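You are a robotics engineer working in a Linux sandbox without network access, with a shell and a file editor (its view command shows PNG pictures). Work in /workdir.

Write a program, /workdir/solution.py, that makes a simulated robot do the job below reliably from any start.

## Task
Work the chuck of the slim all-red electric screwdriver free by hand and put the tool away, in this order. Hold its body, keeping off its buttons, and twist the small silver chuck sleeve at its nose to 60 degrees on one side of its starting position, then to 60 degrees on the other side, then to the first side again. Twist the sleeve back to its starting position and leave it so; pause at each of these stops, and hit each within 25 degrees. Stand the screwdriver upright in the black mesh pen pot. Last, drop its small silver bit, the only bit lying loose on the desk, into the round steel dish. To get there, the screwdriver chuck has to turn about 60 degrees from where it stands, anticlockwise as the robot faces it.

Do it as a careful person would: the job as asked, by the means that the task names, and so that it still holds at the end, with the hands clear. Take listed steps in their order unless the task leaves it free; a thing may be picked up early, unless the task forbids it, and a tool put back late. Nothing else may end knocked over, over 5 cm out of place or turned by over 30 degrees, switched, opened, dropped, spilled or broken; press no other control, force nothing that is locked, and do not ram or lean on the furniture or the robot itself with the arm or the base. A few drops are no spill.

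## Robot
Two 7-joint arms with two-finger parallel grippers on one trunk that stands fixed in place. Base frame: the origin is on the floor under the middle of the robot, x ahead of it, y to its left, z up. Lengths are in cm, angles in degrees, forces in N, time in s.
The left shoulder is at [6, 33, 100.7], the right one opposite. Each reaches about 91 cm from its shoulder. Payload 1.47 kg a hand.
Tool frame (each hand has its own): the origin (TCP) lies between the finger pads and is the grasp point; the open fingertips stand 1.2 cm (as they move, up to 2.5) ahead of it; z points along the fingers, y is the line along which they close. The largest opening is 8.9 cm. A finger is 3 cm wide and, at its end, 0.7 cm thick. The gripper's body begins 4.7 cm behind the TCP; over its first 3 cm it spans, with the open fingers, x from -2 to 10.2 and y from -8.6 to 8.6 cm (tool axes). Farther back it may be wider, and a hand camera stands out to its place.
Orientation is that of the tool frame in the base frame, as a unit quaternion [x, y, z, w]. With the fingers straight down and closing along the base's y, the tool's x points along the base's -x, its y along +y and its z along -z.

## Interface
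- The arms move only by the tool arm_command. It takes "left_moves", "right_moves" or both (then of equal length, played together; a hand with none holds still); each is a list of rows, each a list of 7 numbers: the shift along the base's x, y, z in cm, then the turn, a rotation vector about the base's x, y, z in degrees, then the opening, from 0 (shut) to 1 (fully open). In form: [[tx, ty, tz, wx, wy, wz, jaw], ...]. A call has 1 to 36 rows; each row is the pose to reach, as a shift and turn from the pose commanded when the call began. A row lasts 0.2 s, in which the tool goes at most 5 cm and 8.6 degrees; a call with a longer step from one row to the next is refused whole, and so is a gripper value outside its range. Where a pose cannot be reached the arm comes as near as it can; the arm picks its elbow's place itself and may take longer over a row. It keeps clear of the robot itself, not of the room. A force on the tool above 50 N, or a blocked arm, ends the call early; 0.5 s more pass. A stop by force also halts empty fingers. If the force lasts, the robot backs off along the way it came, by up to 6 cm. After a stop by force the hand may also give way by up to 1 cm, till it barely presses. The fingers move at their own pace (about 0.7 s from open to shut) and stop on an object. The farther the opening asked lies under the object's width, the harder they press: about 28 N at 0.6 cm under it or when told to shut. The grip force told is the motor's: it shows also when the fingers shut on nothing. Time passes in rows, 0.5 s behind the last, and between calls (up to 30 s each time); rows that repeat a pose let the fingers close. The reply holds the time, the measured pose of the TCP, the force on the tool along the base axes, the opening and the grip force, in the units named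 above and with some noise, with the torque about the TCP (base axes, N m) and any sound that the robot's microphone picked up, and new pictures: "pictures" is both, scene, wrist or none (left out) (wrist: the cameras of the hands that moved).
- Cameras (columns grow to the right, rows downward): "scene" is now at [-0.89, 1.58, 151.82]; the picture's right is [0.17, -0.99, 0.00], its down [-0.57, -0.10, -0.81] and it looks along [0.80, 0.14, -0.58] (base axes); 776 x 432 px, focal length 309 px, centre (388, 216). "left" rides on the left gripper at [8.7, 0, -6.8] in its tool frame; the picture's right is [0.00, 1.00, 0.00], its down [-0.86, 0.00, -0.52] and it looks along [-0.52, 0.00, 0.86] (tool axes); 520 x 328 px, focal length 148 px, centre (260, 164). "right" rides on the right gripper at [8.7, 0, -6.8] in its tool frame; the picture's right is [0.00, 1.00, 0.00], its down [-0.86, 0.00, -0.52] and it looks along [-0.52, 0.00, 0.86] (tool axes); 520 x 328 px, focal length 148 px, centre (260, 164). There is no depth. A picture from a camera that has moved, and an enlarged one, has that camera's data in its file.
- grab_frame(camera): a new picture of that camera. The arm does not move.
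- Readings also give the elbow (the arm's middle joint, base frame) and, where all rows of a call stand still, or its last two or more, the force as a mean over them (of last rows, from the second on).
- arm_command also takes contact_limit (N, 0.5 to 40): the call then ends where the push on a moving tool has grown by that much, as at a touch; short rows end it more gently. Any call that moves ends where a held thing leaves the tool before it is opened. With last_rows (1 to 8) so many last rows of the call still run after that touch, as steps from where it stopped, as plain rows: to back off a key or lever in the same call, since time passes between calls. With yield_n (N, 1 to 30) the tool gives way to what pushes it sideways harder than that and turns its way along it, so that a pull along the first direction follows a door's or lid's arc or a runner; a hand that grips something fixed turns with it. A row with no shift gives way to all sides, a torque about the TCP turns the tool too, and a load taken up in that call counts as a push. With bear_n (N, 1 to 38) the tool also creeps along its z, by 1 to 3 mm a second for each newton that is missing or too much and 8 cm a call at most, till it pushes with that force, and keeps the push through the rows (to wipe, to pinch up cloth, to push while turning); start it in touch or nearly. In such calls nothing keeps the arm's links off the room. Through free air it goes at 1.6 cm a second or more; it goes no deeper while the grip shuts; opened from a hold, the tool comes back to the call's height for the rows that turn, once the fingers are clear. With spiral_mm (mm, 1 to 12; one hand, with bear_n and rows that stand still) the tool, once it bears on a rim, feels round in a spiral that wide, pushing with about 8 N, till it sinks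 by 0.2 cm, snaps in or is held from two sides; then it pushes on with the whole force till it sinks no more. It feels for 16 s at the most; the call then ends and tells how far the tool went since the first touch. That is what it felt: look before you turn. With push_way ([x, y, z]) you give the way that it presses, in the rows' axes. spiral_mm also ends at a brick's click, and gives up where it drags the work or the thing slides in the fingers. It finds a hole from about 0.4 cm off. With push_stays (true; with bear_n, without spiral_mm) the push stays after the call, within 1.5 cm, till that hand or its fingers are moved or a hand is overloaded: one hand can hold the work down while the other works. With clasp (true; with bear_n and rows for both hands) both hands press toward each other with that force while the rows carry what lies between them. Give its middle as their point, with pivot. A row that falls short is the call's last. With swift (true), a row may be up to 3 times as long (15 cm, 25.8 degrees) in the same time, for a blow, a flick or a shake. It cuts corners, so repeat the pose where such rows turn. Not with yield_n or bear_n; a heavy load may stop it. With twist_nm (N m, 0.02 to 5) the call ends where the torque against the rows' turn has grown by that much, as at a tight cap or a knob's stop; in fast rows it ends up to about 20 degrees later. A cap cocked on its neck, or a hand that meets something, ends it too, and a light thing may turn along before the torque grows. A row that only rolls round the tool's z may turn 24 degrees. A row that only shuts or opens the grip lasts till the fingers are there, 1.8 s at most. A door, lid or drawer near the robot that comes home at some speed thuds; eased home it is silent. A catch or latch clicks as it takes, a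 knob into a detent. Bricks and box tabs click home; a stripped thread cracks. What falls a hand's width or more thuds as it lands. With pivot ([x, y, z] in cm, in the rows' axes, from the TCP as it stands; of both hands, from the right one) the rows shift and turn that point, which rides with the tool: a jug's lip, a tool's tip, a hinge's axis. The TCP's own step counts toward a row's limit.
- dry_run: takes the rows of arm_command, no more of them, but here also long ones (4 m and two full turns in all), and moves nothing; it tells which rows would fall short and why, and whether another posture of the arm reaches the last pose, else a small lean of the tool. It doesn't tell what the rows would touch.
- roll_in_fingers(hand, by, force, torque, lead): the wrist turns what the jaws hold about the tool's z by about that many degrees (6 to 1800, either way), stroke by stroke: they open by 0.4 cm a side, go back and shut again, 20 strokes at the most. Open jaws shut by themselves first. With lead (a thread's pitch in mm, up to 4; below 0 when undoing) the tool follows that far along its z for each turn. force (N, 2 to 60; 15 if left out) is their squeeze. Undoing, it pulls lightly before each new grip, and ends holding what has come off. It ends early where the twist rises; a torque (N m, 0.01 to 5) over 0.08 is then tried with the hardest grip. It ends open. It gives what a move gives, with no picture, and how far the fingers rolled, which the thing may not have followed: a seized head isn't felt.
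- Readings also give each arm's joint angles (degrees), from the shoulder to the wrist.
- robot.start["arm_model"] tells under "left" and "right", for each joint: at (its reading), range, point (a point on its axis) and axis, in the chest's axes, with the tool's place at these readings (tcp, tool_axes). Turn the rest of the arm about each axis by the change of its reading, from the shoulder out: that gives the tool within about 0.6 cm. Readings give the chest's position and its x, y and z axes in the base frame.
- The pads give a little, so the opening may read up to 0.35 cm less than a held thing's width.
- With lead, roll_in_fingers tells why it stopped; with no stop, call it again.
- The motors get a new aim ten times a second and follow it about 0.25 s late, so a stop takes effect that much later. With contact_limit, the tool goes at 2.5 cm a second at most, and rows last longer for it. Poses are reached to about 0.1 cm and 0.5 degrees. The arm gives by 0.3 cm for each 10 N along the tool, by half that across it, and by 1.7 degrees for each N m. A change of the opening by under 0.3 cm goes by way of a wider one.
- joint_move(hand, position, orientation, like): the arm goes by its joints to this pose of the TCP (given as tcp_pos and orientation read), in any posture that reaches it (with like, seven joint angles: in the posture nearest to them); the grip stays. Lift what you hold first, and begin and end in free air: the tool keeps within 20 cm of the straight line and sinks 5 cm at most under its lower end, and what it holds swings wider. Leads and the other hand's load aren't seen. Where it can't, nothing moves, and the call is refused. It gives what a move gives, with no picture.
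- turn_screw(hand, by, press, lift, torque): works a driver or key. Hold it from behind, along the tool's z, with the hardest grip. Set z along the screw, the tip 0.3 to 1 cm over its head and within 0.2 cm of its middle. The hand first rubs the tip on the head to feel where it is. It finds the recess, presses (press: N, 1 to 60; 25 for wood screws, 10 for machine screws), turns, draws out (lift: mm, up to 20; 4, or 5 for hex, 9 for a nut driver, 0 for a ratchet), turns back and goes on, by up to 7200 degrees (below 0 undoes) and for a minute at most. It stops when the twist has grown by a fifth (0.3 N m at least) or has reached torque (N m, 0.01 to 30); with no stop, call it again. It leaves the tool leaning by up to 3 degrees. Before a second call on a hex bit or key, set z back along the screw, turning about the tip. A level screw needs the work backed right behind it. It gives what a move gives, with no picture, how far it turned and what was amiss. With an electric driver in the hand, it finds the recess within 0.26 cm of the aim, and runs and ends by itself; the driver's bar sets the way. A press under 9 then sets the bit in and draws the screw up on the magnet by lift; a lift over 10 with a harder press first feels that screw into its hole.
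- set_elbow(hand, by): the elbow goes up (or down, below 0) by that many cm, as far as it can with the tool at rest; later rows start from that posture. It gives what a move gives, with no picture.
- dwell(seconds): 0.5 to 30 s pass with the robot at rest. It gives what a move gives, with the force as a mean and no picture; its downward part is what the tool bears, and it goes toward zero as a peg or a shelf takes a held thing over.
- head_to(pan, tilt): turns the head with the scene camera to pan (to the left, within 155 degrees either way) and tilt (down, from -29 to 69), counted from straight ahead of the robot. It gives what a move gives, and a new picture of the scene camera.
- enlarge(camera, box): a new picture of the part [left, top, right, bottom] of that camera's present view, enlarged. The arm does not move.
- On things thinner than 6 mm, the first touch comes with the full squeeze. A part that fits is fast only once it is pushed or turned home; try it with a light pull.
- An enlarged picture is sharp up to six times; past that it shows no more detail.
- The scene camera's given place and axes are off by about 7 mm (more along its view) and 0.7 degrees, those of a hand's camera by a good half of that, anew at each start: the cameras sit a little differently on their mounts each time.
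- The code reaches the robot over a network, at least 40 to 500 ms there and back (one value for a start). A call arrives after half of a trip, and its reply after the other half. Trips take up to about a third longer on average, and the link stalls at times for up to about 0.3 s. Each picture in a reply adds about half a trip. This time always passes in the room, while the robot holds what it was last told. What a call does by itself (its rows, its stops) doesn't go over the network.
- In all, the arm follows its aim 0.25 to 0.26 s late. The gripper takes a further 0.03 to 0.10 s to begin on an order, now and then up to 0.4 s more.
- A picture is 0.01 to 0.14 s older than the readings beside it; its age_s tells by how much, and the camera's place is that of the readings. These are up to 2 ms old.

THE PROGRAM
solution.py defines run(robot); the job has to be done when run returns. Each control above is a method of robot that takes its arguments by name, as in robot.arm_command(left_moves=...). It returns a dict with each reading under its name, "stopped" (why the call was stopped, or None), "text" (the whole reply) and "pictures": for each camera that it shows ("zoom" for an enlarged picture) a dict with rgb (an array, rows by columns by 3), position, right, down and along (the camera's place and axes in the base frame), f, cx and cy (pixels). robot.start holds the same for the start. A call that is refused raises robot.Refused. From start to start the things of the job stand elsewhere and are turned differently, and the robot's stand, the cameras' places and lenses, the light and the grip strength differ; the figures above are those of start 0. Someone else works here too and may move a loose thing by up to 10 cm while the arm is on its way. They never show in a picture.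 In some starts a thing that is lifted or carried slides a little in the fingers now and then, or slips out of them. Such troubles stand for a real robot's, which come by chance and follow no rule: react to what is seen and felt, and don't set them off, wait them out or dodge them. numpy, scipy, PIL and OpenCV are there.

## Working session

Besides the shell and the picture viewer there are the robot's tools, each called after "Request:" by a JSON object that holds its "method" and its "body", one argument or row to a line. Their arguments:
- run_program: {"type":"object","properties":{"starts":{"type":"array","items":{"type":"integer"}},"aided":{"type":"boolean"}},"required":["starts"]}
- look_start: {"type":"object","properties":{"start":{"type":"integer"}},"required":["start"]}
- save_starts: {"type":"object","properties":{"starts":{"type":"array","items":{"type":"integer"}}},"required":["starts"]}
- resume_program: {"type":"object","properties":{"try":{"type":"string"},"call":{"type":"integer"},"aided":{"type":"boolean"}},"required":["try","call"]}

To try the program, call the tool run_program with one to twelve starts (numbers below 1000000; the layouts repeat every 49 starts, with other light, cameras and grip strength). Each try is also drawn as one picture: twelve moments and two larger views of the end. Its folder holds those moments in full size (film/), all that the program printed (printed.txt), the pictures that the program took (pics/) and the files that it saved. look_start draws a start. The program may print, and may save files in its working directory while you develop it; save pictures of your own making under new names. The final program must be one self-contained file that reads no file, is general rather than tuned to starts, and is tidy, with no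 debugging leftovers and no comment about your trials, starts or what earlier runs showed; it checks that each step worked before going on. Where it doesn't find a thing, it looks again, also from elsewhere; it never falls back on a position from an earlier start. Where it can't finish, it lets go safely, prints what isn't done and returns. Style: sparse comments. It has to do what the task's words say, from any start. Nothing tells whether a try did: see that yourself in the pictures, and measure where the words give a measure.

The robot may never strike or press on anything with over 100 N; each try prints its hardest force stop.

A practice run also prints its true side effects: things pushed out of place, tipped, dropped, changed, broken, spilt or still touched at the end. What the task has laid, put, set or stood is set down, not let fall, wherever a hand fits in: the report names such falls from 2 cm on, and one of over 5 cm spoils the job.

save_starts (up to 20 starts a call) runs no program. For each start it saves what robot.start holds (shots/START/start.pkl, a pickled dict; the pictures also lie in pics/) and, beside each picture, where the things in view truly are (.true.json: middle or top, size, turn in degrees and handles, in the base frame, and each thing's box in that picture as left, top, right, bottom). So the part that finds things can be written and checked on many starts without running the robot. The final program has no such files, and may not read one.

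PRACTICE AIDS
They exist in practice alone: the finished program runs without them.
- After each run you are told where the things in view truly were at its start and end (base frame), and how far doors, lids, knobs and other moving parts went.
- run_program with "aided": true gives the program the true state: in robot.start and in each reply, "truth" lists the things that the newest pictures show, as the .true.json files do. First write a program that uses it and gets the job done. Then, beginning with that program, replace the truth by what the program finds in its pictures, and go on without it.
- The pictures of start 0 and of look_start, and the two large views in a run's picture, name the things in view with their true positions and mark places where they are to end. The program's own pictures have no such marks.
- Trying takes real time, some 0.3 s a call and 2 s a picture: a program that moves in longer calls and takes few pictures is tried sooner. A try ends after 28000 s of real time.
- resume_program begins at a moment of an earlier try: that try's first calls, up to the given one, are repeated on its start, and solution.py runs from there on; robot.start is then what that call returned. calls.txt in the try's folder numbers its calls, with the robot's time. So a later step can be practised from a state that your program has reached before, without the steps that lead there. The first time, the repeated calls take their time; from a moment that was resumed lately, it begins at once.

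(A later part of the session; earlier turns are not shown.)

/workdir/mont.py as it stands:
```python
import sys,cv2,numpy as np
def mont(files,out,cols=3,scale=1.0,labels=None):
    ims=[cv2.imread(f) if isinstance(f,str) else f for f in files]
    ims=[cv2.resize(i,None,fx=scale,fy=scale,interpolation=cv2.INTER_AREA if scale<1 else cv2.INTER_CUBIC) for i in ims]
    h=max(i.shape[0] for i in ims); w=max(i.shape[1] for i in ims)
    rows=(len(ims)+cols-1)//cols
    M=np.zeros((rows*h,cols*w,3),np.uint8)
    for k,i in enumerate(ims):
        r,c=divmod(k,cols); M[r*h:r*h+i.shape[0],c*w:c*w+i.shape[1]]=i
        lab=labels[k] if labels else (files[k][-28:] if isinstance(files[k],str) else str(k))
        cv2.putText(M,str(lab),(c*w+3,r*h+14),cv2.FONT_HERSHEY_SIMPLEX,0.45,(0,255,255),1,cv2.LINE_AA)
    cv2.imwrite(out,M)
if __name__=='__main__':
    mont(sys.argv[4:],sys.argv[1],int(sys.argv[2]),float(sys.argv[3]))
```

```bash
cd /workdir && ls && wc -l src/* && cat mk.sh sm.sh lib.py && cat src/a_geo.py
```

```text
lib.py
mk.sh
mont.py
pics
runs
shots
sm.sh
solution.py
src
start0
t_b.py
t_b2.py
t_bit.py
t_d.py
t_f.py
t_h.py
t_ik.py
t_p.py
t_p2.py
t_p3.py
t_s.py
tab.py
v
  159 src/a_geo.py
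  369 src/b_see.py
  241 src/c_body.py
  527 src/d_job.py
   35 src/x1.py
   36 src/x2.py
   15 src/x3.py
  100 src/z_dev.py
 1482 total
#!/bin/bash
cd /workdir
if [ "$1" = final ]; then cat src/a_geo.py src/b_see.py src/c_body.py src/d_job.py > solution.py
else cat src/a_geo.py src/b_see.py src/c_body.py src/d_job.py src/${1:-z_dev}.py > solution.py; fi
python3 -c "import ast;ast.parse(open('/workdir/solution.py').read())" && wc -l solution.py
#!/bin/bash
# summary of the newest batch
cd /workdir; n=${1:-$(ls runs | tail -1 | cut -c1-3)}
for d in runs/${n}_*; do echo "== $d"; grep -hE "STOPPED|SETBACK|HOLD|Error|END|lowered|${2:-zzzz}" $d/log.txt | cut -c1-${3:-190}; grep -h rolled $d/log.txt | awk '{printf "%s ",$6} END {print ""}'; done
import pickle,glob,time,sys
exec(''.join(open('/workdir/src/%s.py'%n).read() for n in ('a_geo','b_see','c_body','d_job')))
from mont import mont
np.set_printoptions(precision=2,suppress=True,linewidth=200)
def views(run):
    out=[]
    for who,name,rgb,pos,axes,f,centre,truth,hands in pickle.load(open(glob.glob('/workdir/runs/'+run+'/views.pkl')[0],'rb')):
        v=View(dict(rgb=rgb,f=f,cx=centre[0]+.5,cy=centre[1]+.5),pos,axes); v.who=who; v.name=name; v.truth=truth; v.hands=hands
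        out.append(v)
    return out
def bgr(v): return v.rgb[...,::-1].astype(np.uint8).copy()
def true_driver(v):
    return Driver(v.truth['red electric screwdriver']['centre'],v.truth['screwdriver chuck']['axis'])
def draw(im,v,d,col=(0,255,0)):
    cv2.polylines(im,[np.round(hull_of(v.pixel(d.surface(d.across())))*8).astype(np.int32)],True,col,1,cv2.LINE_AA,3); return im
def load_job(run):
    j=Job.__new__(Job); j.__dict__.update(pickle.load(open(glob.glob('/workdir/runs/'+run+'/job.pkl')[0],'rb')))
    j.note=print
    def conv(x):
        if isinstance(x,tuple) and x and isinstance(x[0],str) and x[0]=='OBJ':
            o=globals()[x[1]].__new__(globals()[x[1]]); o.__dict__.update(x[2]); return o
        if isinstance(x,dict): return {k:conv(v) for k,v in x.items()}
        if isinstance(x,tuple): return tuple(conv(v) for v in x)
        return x
    j.__dict__.update(conv(j.__dict__)); return j
import numpy as np
import cv2
from scipy import ndimage, optimize
from scipy.spatial.transform import Rotation

UP = np.array([0.0, 0.0, 1.0])
HANDS = ("left", "right")
OTHER = {"left": "right", "right": "left"}
FINGER, HELD, HAND, LINK, UPPER = range(5)
FULL_OPENING = 8.9
USUAL_DESK_HEIGHT = 75.0

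# Sizes of the things, in cm. Along the screwdriver, 0 is the middle of its red body and + its nose.
BODY_END, BODY_RADIUS, CHUCK_END, CHUCK_WIDTH, BUTTONS_FROM = 8.2, 0.9, 9.2, 0.8, 3.75
BODY_PROFILE = ((-8.3, 0.66), (-8.05, 0.89), (7.8, 0.89), (8.1, 0.75), (8.25, 0.5))
POT_RADIUS, POT_HEIGHT, POT_FLOOR = 4.0, 9.8, 0.4
DISH_RADIUS, DISH_HEIGHT, DISH_FLOOR = 7.4, 4.2, 1.4
BIT_LENGTH, BIT_WIDTH = 2.8, 0.42

# Degrees from the start, anticlockwise when facing the chuck.
STOPS = (60, -60, 60, 0)


def unit(v):
    v = np.asarray(v, float)
    return v / np.linalg.norm(v, axis=-1, keepdims=True)


def turn(axis, degrees):
    return Rotation.from_rotvec(unit(axis) * np.radians(degrees)).as_matrix()


def turn_between(a, b):
    """Rotation vector, in degrees, that takes orientation a to b."""
    return Rotation.from_matrix(b @ a.T).as_rotvec(degrees=True)


def frame(z, x):
    z = unit(z)
    x = unit(x - (x @ z) * z)
    return np.column_stack([x, np.cross(z, x), z])


def heading(azimuth, elevation=0.0):
    a, e = np.radians([azimuth, elevation])
    return np.array([np.cos(a) * np.cos(e), np.sin(a) * np.cos(e), np.sin(e)])


def azimuth_of(v):
    return np.degrees(np.arctan2(v[1], v[0]))


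class Arm:
    """Kinematics of one arm, for batches of postures."""

    def __init__(self, model, chest):
        self.at = np.array(model["at"], float)
        self.low, self.high = np.array(model["range"], float).T
        self.points = np.array(model["point"], float) + chest
        self.axes = unit(model["axis"])
        self.tcp = np.array(model["tcp"], float) + chest
        self.tool = Rotation.from_matrix(np.array(model["tool_axes"]).T).as_matrix()
        self.shoulder = self.points[0]
        self.stretch = np.linalg.norm(np.diff(self.points[[0, 3, 5]], axis=0), axis=1).sum()
        self.skew = np.array([np.cross(np.eye(3), a) for a in self.axes])

    def forward(self, q):
        angle = np.radians(np.atleast_2d(q) - self.at)
        n = len(angle)
        R, t = np.tile(np.eye(3), (n, 1, 1)), np.zeros((n, 3))
        points, axes = np.empty((n, 7, 3)), np.empty((n, 7, 3))
        for j, K in enumerate(self.skew):
            points[:, j] = R @ self.points[j] + t
            axes[:, j] = R @ self.axes[j]
            a = angle[:, j, None, None]
            R = R @ (np.eye(3) + np.sin(a) * K + (1 - np.cos(a)) * (K @ K))
            t = points[:, j] - R @ self.points[j]
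        return R @ self.tcp + t, R @ self.tool, points, axes

    def solve(self, pos, rot, seed, steps=45, settle=True):
        """Postures near seed (settle: with the elbow high), and whether each is a comfortable hit."""
        pos, rot = np.reshape(pos, (-1, 3)), np.reshape(rot, (-1, 3, 3))
        q = np.array(np.broadcast_to(seed, (len(pos), 7)), float)
        for step in range(steps + 1):
            p, R, points, axes = self.forward(q)
            spin = Rotation.from_matrix(rot @ R.transpose(0, 2, 1)).as_rotvec()
            error = np.hstack([pos - p, 20 * spin])
            if step == steps:
                break
            J = np.concatenate([np.cross(axes, p[:, None] - points), 20 * axes], 2).transpose(0, 2, 1)
            inverse = J.transpose(0, 2, 1) @ np.linalg.inv(J @ J.transpose(0, 2, 1) + 2 * np.eye(6))
            wish = np.zeros_like(q)
            if settle and step < steps - 8:
                wish[:, :3] = 0.015 * np.cross(axes[:, :3], points[:, 3:4] - points[:, :3])[..., 2]
            dq = np.degrees(wish + (inverse @ (error - (J @ wish[..., None])[..., 0])[..., None])[..., 0])
            q += dq * np.minimum(1, 20 / (np.abs(dq).max(1, keepdims=True) + 1e-9))
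            q[:, 1::2] = np.clip(q[:, 1::2], self.low[1::2], self.high[1::2])
        if settle:
            q[:, ::2] = (q[:, ::2] + 180) % 360 - 180
        span = np.linalg.norm(points[:, 5] - self.shoulder, axis=1)
        return q, (np.linalg.norm(error, axis=1) < 0.1) & (span < self.stretch - 0.7) & (self.slack(q) > 3)

    def slack(self, q):
        return np.minimum(q - self.low, self.high - q).min(-1)

    def postures(self, pos, rot):
        """Postures for each pose with several turns of the wrist, as (pose index, posture)."""
        pos, rot = np.reshape(pos, (-1, 3)), np.reshape(rot, (-1, 3, 3))
        wrists = np.array([[0, 70], [0, -30], [90, 40], [-90, 40]])
        index = np.repeat(np.arange(len(pos)), len(wrists))
        seeds = np.tile([0.0, 20, 0, 100, 0, 0, 0], (len(index), 1))
        seeds[:, 4:6] = np.tile(wrists, (len(pos), 1))
        seeds[:, 0] = self.axes[0, 2] * azimuth_of((pos[index] - self.shoulder).T)
        _, R, _, axes = self.forward(seeds)
        seeds[:, 6] = (Rotation.from_matrix(rot[index] @ R.transpose(0, 2, 1)).as_rotvec(degrees=True) * axes[:, 6]).sum(1)
        q, good = self.solve(pos[index], rot[index], seeds)
        _, first = np.unique(np.column_stack([index, np.round(q[:, 4:] / 25)])[good], axis=0, return_index=True)
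        return index[good][first], q[good][first]

    def place(self, q, pos):
        """Brings the tool to pos with the first four joints alone."""
        q = np.array(q, float)
        for _ in range(20):
            p, _, points, axes = self.forward(q)
            J = np.cross(axes[:, :4], p[:, None] - points[:, :4])
            step = J @ np.linalg.solve(J.transpose(0, 2, 1) @ J + 20 * np.eye(3), (pos - p)[..., None])
            q[:, :4] = np.clip(q[:, :4] + np.clip(np.degrees(step[..., 0]), -10, 10), self.low[:4] + 4, self.high[:4] - 4)
        return q

    def balls(self, q, width, held=None):
        """The arm as balls: centres for each posture, radii, and the kind of each."""
        p, R, points, axes = self.forward(q)
        local = hand_balls(width)
        if held is not None:
            rod = held.at(np.linspace(0.9 - BODY_END, CHUCK_END - 0.9, 11))
            local = np.vstack([local, np.column_stack([rod, np.full(11, BODY_RADIUS), np.full(11, HELD)])])
        elbow, wrist = points[:, 3], points[:, 5]
        bend = wrist + axes[:, 4] * ((elbow - wrist) * axes[:, 4]).sum(1, keepdims=True)
        links = [(wrist, 8.0, LINK), (elbow, 8.5, UPPER)]
        links += [(wrist + k * (bend - wrist), 6.0, LINK) for k in (0.25, 0.45, 0.65, 0.85)]
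        links += [(points[:, 1] + k * (elbow - points[:, 1]), 8.0, UPPER) for k in (0, 0.33, 0.66)]
        centres = np.concatenate([p[:, None] + local[:, :3] @ R.transpose(0, 2, 1), np.stack([l[0] for l in links], 1)], 1)
        return centres, np.append(local[:, 3], [l[1] for l in links]), np.append(local[:, 4], [l[2] for l in links])


def tip_length(width):
    """How far the fingertips stand ahead of the TCP at an opening."""
    return np.interp(width, [0, 0.8, 1.8, 2.7, 3.6, 5.3, 8.9], [2.45, 2.5, 2.5, 2.48, 2.42, 2.22, 1.2])


def hand_balls(width):
    tip, half = tip_length(width), width / 2
    side = [(x, half + 0.45, tip - back, 0.45, FINGER) for x in (-1.15, 0, 1.15) for back in (0.38, 1.3)]
    side += [(x, half + 0.7, tip - 2.7, 0.9, FINGER) for x in (-0.7, 0.7)]
    side += [(0, half + 1.2, tip - 4.3, 1.6, FINGER), (0, half + 2.3, tip - 5.8, 1.6, FINGER), (0, 4.4 + 0.3 * width, -4.3, 1.5, HAND),
             (0, 3.3, -6.5, 2.4, HAND), (0, 2.2, -9.5, 3.2, HAND), (0, 1, -13, 3.8, HAND), (-3, 1, -9.5, 2, HAND),
             (0, 5, -17, 2, HAND), (8.7, 1, -6.8, 2.2, HAND)]
    middle = [(0, 0, -6.5, 2.4, HAND), (6, 0, -10, 1.5, HAND), (0, 0, -17, 4.5, HAND), (0, 0, -21, 5, HAND), (0, 0, -25, 5.5, HAND)]
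    return np.vstack([side, np.multiply(side, [1, -1, 1, 1, 1]), middle])
```

```bash
cd /workdir && cat src/b_see.py
```

```text
class View:
    """A picture with its camera."""

    def __init__(self, picture, position=None, axes=None):
        self.rgb = np.asarray(picture["rgb"])[..., :3].astype(np.float32)
        self.pos = np.array(picture["position"] if position is None else position, float)
        self.axes = np.array([picture[k] for k in ("right", "down", "along")]) if axes is None else axes
        self.f = picture["f"]
        self.centre = np.array([picture["cx"], picture["cy"]]) - 0.5
        self.size = np.array(self.rgb.shape[1::-1])
        self.light = np.log(self.rgb.mean(2) + 10)

    def pixel(self, points):
        d = (np.asarray(points) - self.pos) @ self.axes.T
        return self.centre + self.f * d[..., :2] / np.maximum(d[..., 2:], 1e-3)

    def sees(self, points, border=0):
        uv = self.pixel(points)
        return ((uv >= border) & (uv <= self.size - 1 - border)).all(-1)

    def rays(self, uv):
        xy = (np.asarray(uv, float) - self.centre) / self.f
        return unit(xy @ self.axes[:2] + self.axes[2])

    def on_plane(self, uv, z):
        rays = self.rays(uv)
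        return self.pos + rays * (z - self.pos[2]) / np.minimum(rays[..., 2:], -1e-3)

    def scale(self, point):
        """Pixels per cm at a point."""
        return self.f / max((point - self.pos) @ self.axes[2], 1e-3)

    def sample(self, image, points):
        uv = self.pixel(points)
        return ndimage.map_coordinates(image, [uv[..., 1], uv[..., 0]], order=1, mode="nearest")

    def plan(self, image, grid, z):
        """The image as seen from straight above on the level z, and where that is in view."""
        points = grid.points(z)
        uv = self.pixel(points).astype(np.float32)
        blur = 0.35 * grid.step * self.scale(points.mean((0, 1)))
        if blur > 0.5:
            image = cv2.GaussianBlur(image, (0, 0), min(blur, 3))
        return cv2.remap(image, uv[..., 0], uv[..., 1], cv2.INTER_LINEAR, None, cv2.BORDER_REPLICATE), self.sees(points)


class Grid:
    """A raster on the desk; rows run along x, columns along y."""

    def __init__(self, low, high, step):
        self.step = step
        self.x, self.y = (np.arange(low[i], high[i] + step, step) for i in (0, 1))

    @classmethod
    def around(cls, point, reach, step):
        return cls(np.asarray(point)[:2] - reach, np.asarray(point)[:2] + reach, step)

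    def points(self, z):
        return np.stack([*np.meshgrid(self.x, self.y, indexing="ij"), np.full((len(self.x), len(self.y)), z)], -1)

    def lookup(self, image, points):
        at = [(points[..., 0] - self.x[0]) / self.step, (points[..., 1] - self.y[0]) / self.step]
        return ndimage.map_coordinates(image, at, order=1)


def refine(cost, start, step):
    start = np.asarray(start, float)
    simplex = start + np.vstack([np.zeros(len(start)), np.eye(len(start)) * step])
    found = optimize.minimize(cost, start, method="Nelder-Mead", options=dict(initial_simplex=simplex, xatol=0.005, fatol=1e-4))
    return found.x, found.fun


def mount_shift(view, tcp, tool, width):
    """How far a hand camera sits from its given place (tool axes), judged by the open fingers' outline."""
    edges = (((1.5, 0.3, 1.18), (1.5, 0.78, 1.18), (0, 0, 1), 8), ((1.2, 0.085, 1.155), (-1.1, 0.085, 1.155), (0, -1, 0), 10),
             ((-1.47, 0.085, 0.8), (-1.47, 0.085, -2.0), (0, -1, 0), 12), ((1.5, 0.88, 1.1), (1.5, 0.88, -0.2), (0, 1, 0), 8))
    points = np.vstack([(np.linspace(a, b, n) + [0, width / 2, 0]) * [1, s, 1] for s in (1, -1) for a, b, _, n in edges])
    normals = np.vstack([np.tile(np.multiply(out, [1, s, 1]), (n, 1)) for s in (1, -1) for _, _, out, n in edges])
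    image = cv2.GaussianBlur(np.log(view.rgb.max(2) + 12), (0, 0), 0.7)

    def contrast(shift, gap):
        outer, inner = (view.sample(image, (points + g * normals - shift[..., None, :]) @ tool.T + tcp) for g in (gap, -gap))
        return np.tanh((outer - inner) / 0.8).mean(-1)

    steps = np.arange(-1.2, 1.21, 0.1)
    shifts = np.stack(np.meshgrid(steps, steps, steps * 1.4), -1).reshape(-1, 3)
    shift, cost = refine(lambda s: -contrast(s, 0.04), shifts[np.argmax(contrast(shifts, 0.12))], 0.06)
    return shift, -cost


WHOLE, TAIL_PART = (-99, 99), (-99, -1)


class Driver:
    """Pose of the screwdriver: the middle of its body and the direction of its nose."""

    def __init__(self, middle, nose):
        self.middle, self.nose = np.array(middle, float), unit(nose)

    def at(self, along):
        return self.middle + np.multiply.outer(along, self.nose)

    def in_tool(self, pos, rot):
        return Driver((self.middle - pos) @ rot, self.nose @ rot)

    def in_room(self, pos, rot):
        return Driver(pos + rot @ self.middle, rot @ self.nose)

    def differs(self, other):
        ends = np.array([-BODY_END, BODY_END])
        return np.linalg.norm(self.at(ends) - other.at(ends), axis=1).max()

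    def box(self, start, end, margin):
        """Corners of a box around a stretch of the axis."""
        return (self.at(np.array([start, end]))[:, None] + margin * np.vstack([np.eye(3), -np.eye(3)])).reshape(-1, 3)

    def across(self):
        return frame(self.nose, np.eye(3)[np.argmin(np.abs(self.nose))])[:, :2].T

    def surface(self, across):
        angle = np.linspace(0, 2 * np.pi, 28, endpoint=False)
        ring = np.column_stack([np.cos(angle), np.sin(angle)]) @ (across - np.outer(across @ self.nose, self.nose))
        return np.vstack([self.at(s) + r * unit(ring) for s, r in BODY_PROFILE])

    def passing(self, origin, rays):
        """Where along the axis each ray passes, and how far from it."""
        d, c = self.middle - origin, rays @ self.nose
        along = ((rays @ d) * c - d @ self.nose) / np.maximum(1 - c * c, 1e-6)
        return along, np.linalg.norm(np.cross(self.at(along) - origin, rays), axis=-1)


def red_mask(view):
    r, g, b = cv2.GaussianBlur(view.rgb, (0, 0), 0.6).transpose(2, 0, 1)
    strong = ((r - g) / (r + g + 20) > 0.45) & (b - g > 0.05 * r + 2)
    weak = ((r - g) / (r + g + 20) > 0.3) & (b - g > 0.02 * r)
    return (weak & (cv2.dilate(strong.astype(np.uint8), np.ones((9, 9), np.uint8)) > 0)).astype(np.uint8)


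def outline_gap(hull, uv):
    """Signed distance of pixels from a convex outline, positive outside."""
    edge = np.roll(hull, -1, 0) - hull
    normal = np.column_stack([edge[:, 1], -edge[:, 0]]) / (np.linalg.norm(edge, axis=1, keepdims=True) + 1e-9)
    return (uv @ normal.T - (hull * normal).sum(1)).max(1)


def hull_of(uv):
    return uv[cv2.convexHull(uv.astype(np.float32), returnPoints=False)[:, 0]]


def red_outline(view, guess, reach, span):
    """Points of the outline of the red body near a guess, within a span of its length."""
    red = red_mask(view)
    kept = [np.empty((0, 2))]
    for contour in cv2.findContours(red, cv2.RETR_EXTERNAL, cv2.CHAIN_APPROX_NONE)[0]:
        uv = contour[:, 0].astype(float)
        along, gap = guess.passing(view.pos, view.rays(uv))
        near = (gap < BODY_RADIUS + reach) & (np.abs(along) < BODY_END + reach + 3)
        if len(uv) > 12 and near.mean() > 0.5:
            kept.append(uv[near & (along > span[0]) & (along < span[1])])
    uv = np.vstack(kept)
    if len(uv) < 3:
        return uv
    columns, rows = uv.astype(int).T
    inward = np.column_stack([g[rows, columns] for g in np.gradient(cv2.GaussianBlur(red.astype(np.float32), (0, 0), 1.5))[::-1]])
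    outward = -unit(inward + 1e-9)
    steps = np.arange(-2.0, 3.1, 0.25)
    probes = uv[:, None] + steps[:, None] * outward[:, None]
    redness = cv2.GaussianBlur((view.rgb @ np.float32([1, -2, 1])) / (view.rgb[..., 0] + 120), (0, 0), 0.7)
    fall = np.clip(-np.gradient(ndimage.map_coordinates(redness, probes.T[::-1], order=1, mode="nearest"), axis=0), 1e-6, None) ** 3
    uv = uv + (steps @ fall / fall.sum(0))[:, None] * outward
    uv = uv[(outline_gap(hull_of(uv), uv) > -2.0) & ((uv > 3) & (uv < view.size - 4)).all(1)]
    return uv[:: max(1, len(uv) // 200)]


def fit_driver(sights, guess, shifts, swings, reach=1.5):
    """Fits the body to its outline in (view, span) pairs; None if it isn't there.

    The rows of shifts and swings are the ways in which its middle and its ends may be off, each about as long as is likely.
    """
    outlines = [red_outline(view, guess, reach, span) for view, span in sights]
    if min(map(len, outlines)) < 25:
        return None
    across = guess.across()

    def pose(v):
        return Driver(guess.middle + v[: len(shifts)] @ shifts, guess.nose + v[len(shifts): -len(sights)] @ swings / BODY_END)

    def misfit(v):
        surface = pose(v).surface(across)
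        gaps = [(outline_gap(hull_of(view.pixel(surface)), uv) - 0.3 * bleed) / view.scale(guess.middle)
                for (view, _), uv, bleed in zip(sights, outlines, v[-len(sights):])]
        return np.concatenate([*gaps, 0.03 * v])

    v = np.zeros(len(shifts) + len(swings) + len(sights))
    for softness in (1.0, 0.2, 0.04):
        v = optimize.least_squares(misfit, v, loss="cauchy", f_scale=softness, max_nfev=25,
                                   jac=lambda v: optimize.approx_fprime(v, misfit, 0.01)).x
    coarsest = min(view.scale(guess.middle) for view, _ in sights)
    return pose(v) if np.percentile(np.abs(misfit(v)), 70) < 0.06 + 0.8 / coarsest else None


def fit_lying(view, span, guess, rise=False):
    return fit_driver([(view, span)], guess, np.eye(3)[: 3 if rise else 2], np.cross(UP, guess.nose)[None])


def chuck_contrast(view, driver, red):
    """How much more the place of the chuck stands out than the same place at the other end."""
    side = np.cross(UP, driver.nose)
    blue = np.log(view.rgb[..., 2] + 10)
    along = np.arange(BODY_END - 1.0, BODY_END + 1.0, 0.05)
    stands_out = []
    for sign in (1, -1):
        end = along[view.sample(red.astype(np.float32), driver.at(sign * along)) > 0.5].max(initial=along[0])
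        axis = driver.at(sign * (end + np.linspace(0.25, 0.8, 5)))[:, None]
        if not view.sees(axis).all():
            return 0.0
        chuck = view.sample(blue, axis + np.outer(np.linspace(-0.3, 0.3, 7), side))
        beside = view.sample(blue, axis + np.outer([-1.1, -0.75, 0.75, 1.1], side))
        stands_out.append(np.percentile(chuck, 70) - np.percentile(beside, 60))
    return stands_out[0] - stands_out[1]


def find_lying_driver(view, desk, last_nose=np.zeros(3)):
    """The screwdriver lying wholly in view, or None, and how plain it is which end is its nose."""
    red = cv2.morphologyEx(red_mask(view), cv2.MORPH_CLOSE, np.ones((3, 3), np.uint8))
    count, labels, stats, _ = cv2.connectedComponentsWithStats(red)
    for label in np.argsort(-stats[1:, cv2.CC_STAT_AREA])[:8] + 1:
        if stats[label, cv2.CC_STAT_AREA] < 25:
            break
        points = view.on_plane(np.argwhere(labels == label)[:, ::-1], desk + BODY_RADIUS)
        middle = points.mean(0)
        axes = np.linalg.svd(points - middle, full_matrices=False)[2]
        low, high = np.percentile((points - middle) @ axes.T, [0.3, 99.7], axis=0)
        length, width = (high - low)[:2]
        if not (14.0 < length < 20.0 and 0.9 < width < 4.5 and np.hypot(*middle[:2]) < 120):
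            continue
        close = view.pos[2] - desk < 40
        driver = fit_lying(view, WHOLE, Driver(middle + axes[0] * (low[0] + high[0]) / 2, axes[0]), close)
        if driver is not None:
            contrast = chuck_contrast(view, driver, red) + 0.25 * (driver.nose @ last_nose)
            guess = Driver(driver.middle, driver.nose * (1 if contrast >= 0 else -1))
            return fit_lying(view, WHOLE, guess, close) or guess, abs(contrast)
    return None, 0.0


def circle(count):
    angle = np.linspace(0, 2 * np.pi, count, endpoint=False)
    return np.column_stack([np.cos(angle), np.sin(angle), np.zeros(count)])


def pot_score(view, places):
    """How well the two dark hoops of a pot show at these foot points."""
    ring, light = circle(40), view.light
    total = shown = 0
    for height, weight in ((POT_HEIGHT - 0.35, 0.6), (0.4, 0.4)):
        middle = places[..., None, :] + height * UP
        hoop = middle + (POT_RADIUS - 0.08) * ring
        rays = unit(hoop - view.pos)
        normal = unit(np.cross(rays, np.cross(UP, ring)))
        half = 0.3 + 0.42 * np.abs(normal[..., 2:])
        on, a, b = (view.sample(light, hoop + k * half * normal) for k in (0, 1, -1))
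        dark = np.tanh((0.7 * np.minimum(a, b) + 0.3 * np.maximum(a, b) - on) / 0.3)
        seen = view.sees(hoop)
        total, shown = total + weight * (dark * seen).mean(-1), shown + weight * seen.mean(-1)
    return total / np.maximum(shown, 0.65)


def dish_score(view, places):
    """How well the edges of a dish's rim and floor show at these foot points, with plain desk around."""
    ring, light = circle(48), view.light
    around = view.sample(light, places[..., None, :] + DISH_HEIGHT / 2 * UP + (DISH_RADIUS + 3) * ring)
    total = -0.5 * np.median(np.tanh(np.abs(np.diff(around)) / 0.3), axis=-1)
    for height, radius, weight in ((DISH_HEIGHT - 0.05, DISH_RADIUS - 0.1, 0.65), (DISH_FLOOR, 6.2, 0.35)):
        edge = places[..., None, :] + height * UP + radius * ring
        on, a, b, c, d = (view.sample(light, edge + step) for step in
                          (0, 0.35 * ring, -0.35 * ring, 0.35 * np.cross(UP, ring), -0.35 * np.cross(UP, ring)))
        sharp = np.abs(a - on) + np.abs(b - on) - np.abs(c - on) - np.abs(d - on)
        total = total + weight * (np.tanh(sharp / 0.3) * view.sees(edge)).mean(-1)
    return total


def find_round(view, score, places):
    """The best of these foot points for a round thing, refined, with its score."""
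    places = places[view.sees(places + 4 * UP) | view.sees(places + POT_HEIGHT * UP)]
    if not len(places):
        return None, 0.0
    values = np.concatenate([score(view, part) for part in np.array_split(places, 1 + len(places) // 3000)])
    found = [refine(lambda v: -score(view, np.array([*v, p[2]])), p[:2], 0.2) for p in places[np.argsort(-values)[:4]]]
    xy, cost = min(found, key=lambda f: f[1])
    return np.array([*xy, places[0, 2]]), -cost


def bar_kernel(angle, step, along, across):
    half = int(2.6 / step)
    x, y = np.mgrid[-half: half + 1, -half: half + 1] * step
    u, v = x * np.cos(angle) + y * np.sin(angle), y * np.cos(angle) - x * np.sin(angle)
    inside = [np.clip((size / 2 - np.abs(w - middle)) / step + 0.5, 0, 1) for w, (middle, size) in ((u, along), (v, across))]
    kernel = inside[0] * inside[1]
    return (kernel / kernel.sum()).astype(np.float32)


def bare_desk(view, grid, desk, near):
    """Where the plain grey desk top shows, going by its looks around a point on it."""
    rgb, seen = view.plan(view.rgb, grid, desk)
    logs = cv2.GaussianBlur(np.log(rgb + 10), (0, 0), 0.7)
    light = logs.mean(2)
    tint = logs - light[..., None]
    rough = cv2.blur(np.abs(light - cv2.blur(light, (5, 5))), (3, 3))
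    smooth = seen & (rough < 0.05) & (np.linalg.norm(tint, axis=2) < 0.35)
    around = smooth & (np.linalg.norm(grid.points(desk) - near, axis=-1) < 11)
    if around.sum() < 20:
        return np.zeros_like(seen)
    brighter = light - np.median(light[around])
    plain = smooth & (np.linalg.norm(tint - np.median(tint[around], 0), axis=2) < 0.14) & (brighter < 0.6) & (brighter > -0.7)
    labels, _ = ndimage.label(ndimage.binary_opening(plain, iterations=2))
    return (labels > 0) & np.isin(labels, labels[around])


def find_bits(view, grid, level, allowed, count):
    """Short bright bars on the level, the likeliest first, as (score, middle, direction)."""
    light, seen = view.plan(view.light, grid, level + BIT_WIDTH / 2)
    coarse = cv2.resize(light, None, fx=0.25, fy=0.25, interpolation=cv2.INTER_AREA)
    ground = ndimage.median_filter(coarse, 2 * int(0.3 / grid.step) + 1)
    relief = light - cv2.resize(ground, light.shape[::-1], interpolation=cv2.INTER_LINEAR)
    bright = np.clip(relief, 0, None)
    marked = np.minimum(bright + 0.5 * np.clip(-relief, 0, None), 0.7)
    angles = np.radians(np.arange(0, 180, 10))
    scores = []
    for angle in angles:
        def mean(image, along, across):
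            return cv2.filter2D(image, -1, bar_kernel(angle, grid.step, along, across))
        bar = np.min([mean(marked, (u, 0.85), (0, BIT_WIDTH)) for u in (-0.85, 0, 0.85)], 0)
        beyond = np.max([mean(bright, (u, 0.7), (0, 0.7)) for u in (-2.1, 2.1)], 0)
        beside = np.max([mean(bright, (0, BIT_LENGTH), (v, 0.6)) for v in (-0.8, 0.8)], 0)
        scores.append(0.5 * bar + 0.5 * mean(np.minimum(bright, 0.7), (0, 2.6), (0, BIT_WIDTH)) - 1.5 * beyond - 2 * beside)
    best = np.max(scores, 0) * allowed * (cv2.erode(seen.astype(np.uint8), np.ones((3, 3), np.uint8), iterations=int(2 / grid.step)) > 0)
    points, found = grid.points(level + BIT_WIDTH / 2), []
    for _ in range(count):
        at = np.unravel_index(np.argmax(best), best.shape)
        angle = angles[np.argmax([s[at] for s in scores])]
        found.append((float(best[at]), points[at], heading(np.degrees(angle))))
        best[np.linalg.norm(points - points[at], axis=-1) < 2.5] = 0
    return found


def measure_bit(view, near, level, reach):
    """Middle and direction of a thing near that point with the bit's length and width, or None."""
    grid = Grid.around(near, reach + 2.6, 0.04)
    light, seen = view.plan(view.light, grid, level + BIT_WIDTH / 2)
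    coarse = cv2.resize(light, None, fx=0.25, fy=0.25, interpolation=cv2.INTER_AREA)
    relief = cv2.GaussianBlur(light, (0, 0), 0.6) - cv2.resize(ndimage.median_filter(coarse, 9), light.shape[::-1])
    points, found = grid.points(level + BIT_WIDTH / 2), []
    for limit in (0.12, 0.18, 0.26):
        marked = ((relief > limit) | (relief < -1.5 * limit)) & seen
        marked = cv2.morphologyEx(marked.astype(np.uint8), cv2.MORPH_CLOSE, np.ones((5, 5), np.uint8))
        labels, count = ndimage.label(ndimage.binary_fill_holes(marked))
        for label in np.flatnonzero(np.bincount(labels.ravel())[1:] * grid.step ** 2 > 0.5) + 1:
            spot = points[labels == label]
            axes = np.linalg.svd(spot - spot.mean(0), full_matrices=False)[2]
            along, across = ((spot - spot.mean(0)) @ axes[:2].T).T
            middle = spot.mean(0) + axes[0] * (along.min() + along.max()) / 2
            length, width = np.ptp(along), np.percentile(np.histogram(along, 8)[0], 70) * grid.step ** 2 * 8 / np.ptp(along)
            slim = np.percentile(np.abs(across), 97) < 0.42
            shiny = np.percentile(relief[labels == label], 95) > 0.25
            if slim and shiny and 2.3 < length < 3.6 and 0.3 < width < 0.72 and np.linalg.norm((middle - near)[:2]) < reach:
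                found.append((abs(length - 2.9) + 3 * abs(width - 0.48), middle, axes[0]))
    return min(found, key=lambda f: f[0])[1:] if found else None
```

```bash
cd /workdir && cat src/c_body.py src/z_dev.py
```

```text
class Setback(Exception):
    """A step went wrong and has to be begun anew."""


class Body:
    """Moves the arms and takes pictures; knows what stands in the way."""

    def __init__(self, robot):
        self.robot = robot
        self.state = dict(robot.start)
        chest = np.array(self.state["chest position"])
        self.arms = {h: Arm(self.state["arm_model"][h], chest) for h in HANDS}
        self.jaw = {h: 1.0 for h in HANDS}
        self.held = {h: None for h in HANDS}
        self.desk = USUAL_DESK_HEIGHT
        self.obstacles = {}
        self.scene = View(self.state["pictures"]["scene"])
        self.mounts = {}
        for hand in HANDS:
            view, (pos, rot) = View(self.state["pictures"][hand]), self.pose(hand)
            self.mounts[hand] = ((view.pos - pos) @ rot, view.axes @ rot, view)

    def call(self, name, **arguments):
        reply = getattr(self.robot, name)(**arguments)
        self.state.update(reply)
        return reply

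    def pose(self, hand):
        return np.array(self.state[hand + "_tcp_pos"]), Rotation.from_quat(self.state[hand + "_orientation"]).as_matrix()

    def joints(self, hand):
        return np.array(self.state[hand + "_joint angles"])

    def width(self, hand):
        return self.state[hand + "_width"]

    def force(self, hand):
        return np.array(self.state[hand + "_force"])

    def wait(self, seconds):
        self.call("dwell", seconds=seconds)

    def grip(self, hand, width):
        self.jaw[hand] = min(width / FULL_OPENING, 1.0)
        self.call("arm_command", **{hand + "_moves": [[0.0] * 6 + [self.jaw[hand]]] * 2})
        return self.width(hand)

    def line(self, hand, pos, rot=None, step=2.5, swing=6.0, touch=None):
        """Moves the tool straight; True if it was stopped on the way."""
        while True:
            here, facing = self.pose(hand)
            move = np.append(pos - here, np.zeros(3) if rot is None else turn_between(facing, rot))
            count = int(max(np.linalg.norm(move[:3]) / step, np.linalg.norm(move[3:]) / swing)) + 1
            rows = [(move * (i + 1) / count).tolist() + [self.jaw[hand]] for i in range(min(count, 36))]
            guard = {} if touch is None else {"contact_limit": touch}
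            if self.call("arm_command", **{hand + "_moves": rows}, **guard)["stopped"]:
                return True
            if count <= 36 or np.linalg.norm(self.pose(hand)[0] - here) < 1:
                return False

    def nudge(self, hand, shift, **how):
        return self.line(hand, self.pose(hand)[0] + shift, **how)

    def settle(self, hand, pos, rot, within=0.1, **how):
        """A straight move whose small miss is taken out afterwards."""
        for _ in range(3):
            if self.line(hand, pos, rot, **how):
                return True
            here, facing = self.pose(hand)
            if np.linalg.norm(here - pos) < within and np.linalg.norm(turn_between(facing, rot)) < 8 * within:
                break
        return False

    def balls(self, hand):
        centres, radii, kinds = self.arms[hand].balls(self.joints(hand), self.width(hand), self.held[hand])
        return centres[0], radii, kinds

    def clearance(self, hand, q, width=None, held=None, skip=(), other=True, low=1.5):
        """Least free space around the arm in each posture; fingers and load may come to low over the desk."""
        centres, radii, kinds = self.arms[hand].balls(q, self.width(hand) if width is None else width, held or self.held[hand])
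        small, moving = kinds <= HELD, kinds <= LINK
        gaps = [centres[..., 2] - radii - self.desk + np.where(small, 1.5 - low, -2.0)]
        for name, (foot, radius, height) in self.obstacles.items():
            gaps.append((pillar_gap(centres, foot, radius, height) - radii)[:, moving & ~small if name in skip else moving])
        gaps.append(pillar_gap(centres[:, moving], np.array([-3.0, 0, 0]), 5, 165) - radii[moving])
        for arm in self.arms.values():
            gaps.append(pillar_gap(centres[:, moving], arm.shoulder * [1, 1, 0], 8, arm.shoulder[2]) - radii[moving])
        own, upper = kinds <= HAND, kinds == UPPER
        gaps.append(ball_gap(centres[:, own], radii[own], centres[:, upper], radii[upper])[:, None])
        if other:
            others, sizes, _ = self.balls(OTHER[hand])
            gaps.append(ball_gap(centres, radii, others[None], sizes)[:, None])
        return np.concatenate(gaps, 1).min(1)

    def effort(self, hand, q, start=None):
        """A cost of going to each posture and of working in it."""
        arm = self.arms[hand]
        way = np.abs(q - (self.joints(hand) if start is None else start)) @ [1, 1, 1, 0.5, 0.7, 0.5, 0.25]
        cramped = np.clip(25 - arm.slack(q), 0, None) + np.clip(55 - q[:, 3], 0, None) + 0.3 * np.clip(np.abs(q[:, 4]) - 100, 0, None)
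        return 0.01 * way + 0.1 * cramped

    def route(self, hand, goal):
        """Postures to pass through on the way to goal, as low as is clear; None if there is no way."""
        arm, start = self.arms[hand], self.joints(hand)
        ends = np.array([start, goal])
        places, turns = arm.forward(ends)[:2]
        at_ends = self.clearance(hand, ends)
        best = (-0.3, None)
        for lift, pieces in ((lift, pieces) for lift in (0, 4, 8, 13, 19, 27) for pieces in (1, 2, 4)):
            raised = places.copy()
            raised[:, 2] = np.maximum(places[:, 2], places[:, 2].min() + lift)
            tops, good = arm.solve(raised, turns, ends, steps=20, settle=False)
            tops[~good] = arm.place(ends, raised)[~good]
            share = np.linspace(0, 1, pieces + 1)[1:-1, None]
            middle = arm.place(tops[0] + share * (tops[1] - tops[0]), raised[0] + share * (raised[1] - raised[0])) if pieces > 1 else []
            stops = np.array([start, tops[0], *middle, tops[1], goal])
            stops = stops[np.append(np.abs(np.diff(stops, axis=0)).max(1) > 1.5, True)]
            if len(stops) == 1:
                return stops
            path = np.stack([np.linspace(a, b, 16) for a, b in zip(stops, stops[1:])])
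            tool = arm.forward(path.reshape(-1, 7))[0].reshape(-1, 16, 3)
            if np.linalg.norm(tool - np.linspace(tool[:, 0], tool[:, -1], 16, axis=1), axis=-1).max() > 7:
                continue
            away = np.linalg.norm(tool.reshape(-1, 1, 3) - places, axis=-1)
            wanted = np.minimum(2.5, (at_ends + 0.2 * away).min(1))
            spare = (self.clearance(hand, path.reshape(-1, 7)) - wanted).min()
            if spare > -0.15:
                return stops[1:]
            best = max(best, (spare + 0.7, stops[1:]), key=lambda b: b[0])
        return best[1]

    def travel(self, hand, goal):
        stops = self.route(hand, goal)
        if stops is None:
            return False
        for q in stops:
            pos, rot = (v[0] for v in self.arms[hand].forward(q)[:2])
            try:
                reply = self.call("joint_move", hand=hand, position=pos.tolist(), like=q.tolist(),
                                  orientation=Rotation.from_matrix(rot).as_quat().tolist())
            except self.robot.Refused:
                return False
            if reply["stopped"]:
                raise Setback(f"the {hand} arm was stopped: {reply['stopped']}")
        return True

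    def reach(self, hand, poses, costs=None, need=1.5):
        """Goes to the handiest of these (position, orientation) poses; its index, or None."""
        index, q = self.arms[hand].postures([p[0] for p in poses], [p[1] for p in poses])
        if not len(q):
            return None
        room = self.clearance(hand, q)
        cost = self.effort(hand, q) + 0.3 * np.clip(4 - room, 0, None) + (0 if costs is None else np.asarray(costs)[index])
        for k in [k for k in np.argsort(cost) if room[k] >= need][:5]:
            if self.travel(hand, q[k]):
                return index[k]
        return None

    def park(self, hand):
        shoulder = self.arms[hand].shoulder
        side = np.sign(shoulder[1])
        poses = [(shoulder + [24, side * out, up], frame(-UP, heading(-100 * side))) for out, up in ((22, 7), (22, 14), (10, 14))]
        return self.reach(hand, poses, costs=[0, 2, 4]) is not None

    def hover(self, hand, point, distance):
        """Brings the hand's camera to look down on a point from about that far."""
        outward = unit((point - self.arms[hand].shoulder) * [1, 1, 0])
        leans = (0, 25, 50)
        turns = [turn(np.cross(outward, UP), lean) @ frame(-UP, heading(a)) for lean in leans for a in range(0, 360, 45)]
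        poses = [(point - rot @ [2.0, 0, distance], rot) for rot in turns]
        return self.reach(hand, poses, costs=np.repeat(leans, 8) * 0.08, need=2.5) is not None

    def nearest_hands(self, point):
        return sorted(HANDS, key=lambda h: np.linalg.norm(point - self.arms[h].shoulder))

    def camera(self, name):
        """The present place and axes of a camera, with its last picture."""
        if name == "scene":
            return self.scene
        (pos, rot), (offset, axes, view) = self.pose(name), self.mounts[name]
        view.pos, view.axes = pos + rot @ offset, axes @ rot.T
        return view

    def look(self, name, around=None):
        """A new picture, enlarged to the given points if there are any."""
        camera = self.camera(name)
        if around is None:
            picture = self.call("grab_frame", camera=name)["pictures"][name]
        else:
            uv = np.clip(camera.pixel(np.reshape(around, (-1, 3))), 0, camera.size)
            size = camera.size * np.clip((np.ptp(uv, axis=0) / camera.size).max(), 1 / 6, 1)
            corner = np.clip((uv.min(0) + uv.max(0) - size) / 2, 0, camera.size - size)
            box = [int(v) for v in (*corner, *(corner + size))]
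            picture = self.call("enlarge", camera=name, box=box)["pictures"]["zoom"]
        return View(picture, camera.pos, camera.axes)

    def face(self, point):
        way = point - self.scene.pos
        tilt = np.degrees(np.arctan2(-way[2], np.hypot(*way[:2])))
        picture = self.call("head_to", pan=float(np.clip(azimuth_of(way), -150, 150)), tilt=float(np.clip(tilt, 20, 68)))["pictures"]["scene"]
        self.scene = View(picture)
        return self.scene

    def hidden(self, name, points):
        """Which points the robot itself hides from a camera."""
        origin = self.camera(name).pos
        centres, radii = (np.concatenate(v) for v in zip(*(self.balls(h)[:2] for h in HANDS)))
        distance = np.linalg.norm(points - origin, axis=-1, keepdims=True)
        along = ((points - origin) / distance) @ (centres - origin).T
        away = np.linalg.norm(centres - origin, axis=1)
        return ((along > 0) & (along < distance) & (away > 4) & (away ** 2 - along ** 2 < (0.9 * radii) ** 2)).any(-1)

    def calibrate(self, hand):
        """Finds where the hand's camera really sits."""
        if self.width(hand) < FULL_OPENING - 0.2:
            self.grip(hand, FULL_OPENING)
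        best = (None, 0)
        for _ in range(4):
            pos, rot = self.pose(hand)
            view = self.look(hand, pos + np.array([[1.5, -6.5, 2.5], [1.5, 6.5, 2.5], [-1.5, 0, -3]]) @ rot.T)
            best = max(best, mount_shift(view, pos, rot, self.width(hand)), key=lambda found: found[1])
            if best[1] > 0.45:
                break
            self.reach(hand, [(pos, turn(UP, angle) @ rot) for angle in (50, -50)])
        if best[1] < 0.25:
            raise Setback(f"the {hand} camera doesn't show the fingers")
        offset, axes, view = self.mounts[hand]
        self.mounts[hand] = (offset + best[0], axes, view)


def pillar_gap(points, foot, radius, height):
    out = np.linalg.norm(points[..., :2] - foot[:2], axis=-1) - radius
    over = points[..., 2] - foot[2] - height
    return np.hypot(np.maximum(out, 0), np.maximum(over, 0)) + np.minimum(np.maximum(out, over), 0)


def ball_gap(a, a_radii, b, b_radii):
    squares = (a * a).sum(-1)[:, :, None] + (b * b).sum(-1)[:, None] - 2 * a @ b.transpose(0, 2, 1)
    return (np.sqrt(np.maximum(squares, 0)) - a_radii[:, None] - b_radii).min((1, 2))


import pickle, time, traceback
np.set_printoptions(precision=2, suppress=True, linewidth=200)


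YAW = 90
LOG = open("log.txt", "w", buffering=1)


class Dev(Job):
    def __init__(self, robot):
        self.truth, self.views = {}, []
        super().__init__(robot)
        self.take(robot.start)

    def take(self, reply):
        for t in reply.get("truth") or []:
            if "centre" in t: self.truth[t["name"]] = t

    def call(self, name, **a):
        r = super().call(name, **a)
        self.take(r)
        self.count = getattr(self, "count", 0) + 1
        if r.get("stopped") and "contact_limit" not in a:
            self.note("STOPPED", name, r["stopped"])
        return r

    def note(self, *a):
        LOG.write(" ".join(map(str, ["%d t=%.0f" % (getattr(self, "count", 0), self.state["time"]), *[round(float(x), 2) if isinstance(x, (float, np.floating)) else x for x in a]])) + "\n")

    def look(self, name, around=None):
        v = super().look(name, around)
        who = [f.name for f in traceback.extract_stack()[-3:-1]]
        self.views.append((who, name, v.rgb.astype(np.uint8), v.pos.copy(), v.axes.copy(), v.f, v.centre, dict(self.truth),
                           {h: (*self.pose(h), self.width(h)) for h in HANDS}))
        return v

    def err(self, tag, d):
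        t, c = self.truth.get("red electric screwdriver"), self.truth.get("screwdriver chuck")
        if d is None or not t:
            return self.note(tag, None if d is None else (d.middle, d.nose))
        self.note(tag, "mid", d.middle - t["centre"], *(["nose", d.nose - c["axis"], "chuck", d.at(8.7) - c["centre"]] if c and tag == "see_chuck" else []))

    def see_driver(self, camera):
        d = super().see_driver(camera); self.err("see_driver " + camera, d); return d

    def see_tail(self, *a, **k):
        d = super().see_tail(*a, **k); self.err("see_tail", d); return d

    def see_chuck(self, *a, **k):
        d = super().see_chuck(*a, **k); self.err("see_chuck", d); return d

    def check_hold(self):
        super().check_hold(); self.err("hold w=%.2f" % self.width(self.holder), self.carried())

    def see_vessel(self, name, camera, near, reach):
        p = super().see_vessel(name, camera, near, reach)
        t = self.truth.get({"pot": "pen pot", "dish": "steel parts dish"}[name])
        if camera != "scene" or p is None or reach > 20:
            self.note("see", name, camera, p if p is None or not t else (p - t["centre"])[:2])
        return p

    def roll_to(self, angle):
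        super().roll_to(angle)
        tw = OTHER[self.holder]
        self.look(tw, self.carried().box(5, 9, 2))
        self.note("rolled", self.chuck_angle, "true", self.truth.get("screwdriver chuck", {}).get("now"), self.width(self.holder), self.width(tw), self.force(tw))

    def see_bit(self, camera, *a):
        b = super().see_bit(camera, *a); t = self.truth.get("fitted cross bit")
        self.note("see_bit", camera, None if b is None else b[0] - (t["centre"] if t else 0))
        return b

    def pick_driver(self):
        super().pick_driver(); self.note("picked", self.holder)


def run(robot):
    job = Dev(robot)
    try:
        for step in (job.survey, job.work_screwdriver, job.stow_bit):
            t = time.process_time()
            if not job.attempt(step, 3): break
            job.note("DONE", step.__name__, job.holder, "cpu", time.process_time() - t)
    except Exception:
        job.note(traceback.format_exc()[-700:]); print(traceback.format_exc().splitlines()[-1])
    try:
        job.face(job.last_seen); job.look("scene")
        job.note("END", *[(k[:9], job.truth[k]["centre"], job.truth[k].get("tilt")) for k in ("red electric screwdriver", "pen pot", "fitted cross bit", "steel parts dish")])
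    except Exception: pass
    robot.head_to(pan=150, tilt=-20)
    pickle.dump(job.views, open("views.pkl", "wb"))

    def conv(x):
        if isinstance(x, (View, Arm, Grid, Driver)): return ("OBJ", type(x).__name__, x.__dict__)
        if isinstance(x, dict): return {k: conv(v) for k, v in x.items()}
        if isinstance(x, tuple): return tuple(conv(v) for v in x)
        return x
    pickle.dump(conv({k: v for k, v in job.__dict__.items() if k not in ("robot", "views")}), open("job.pkl", "wb"))
```

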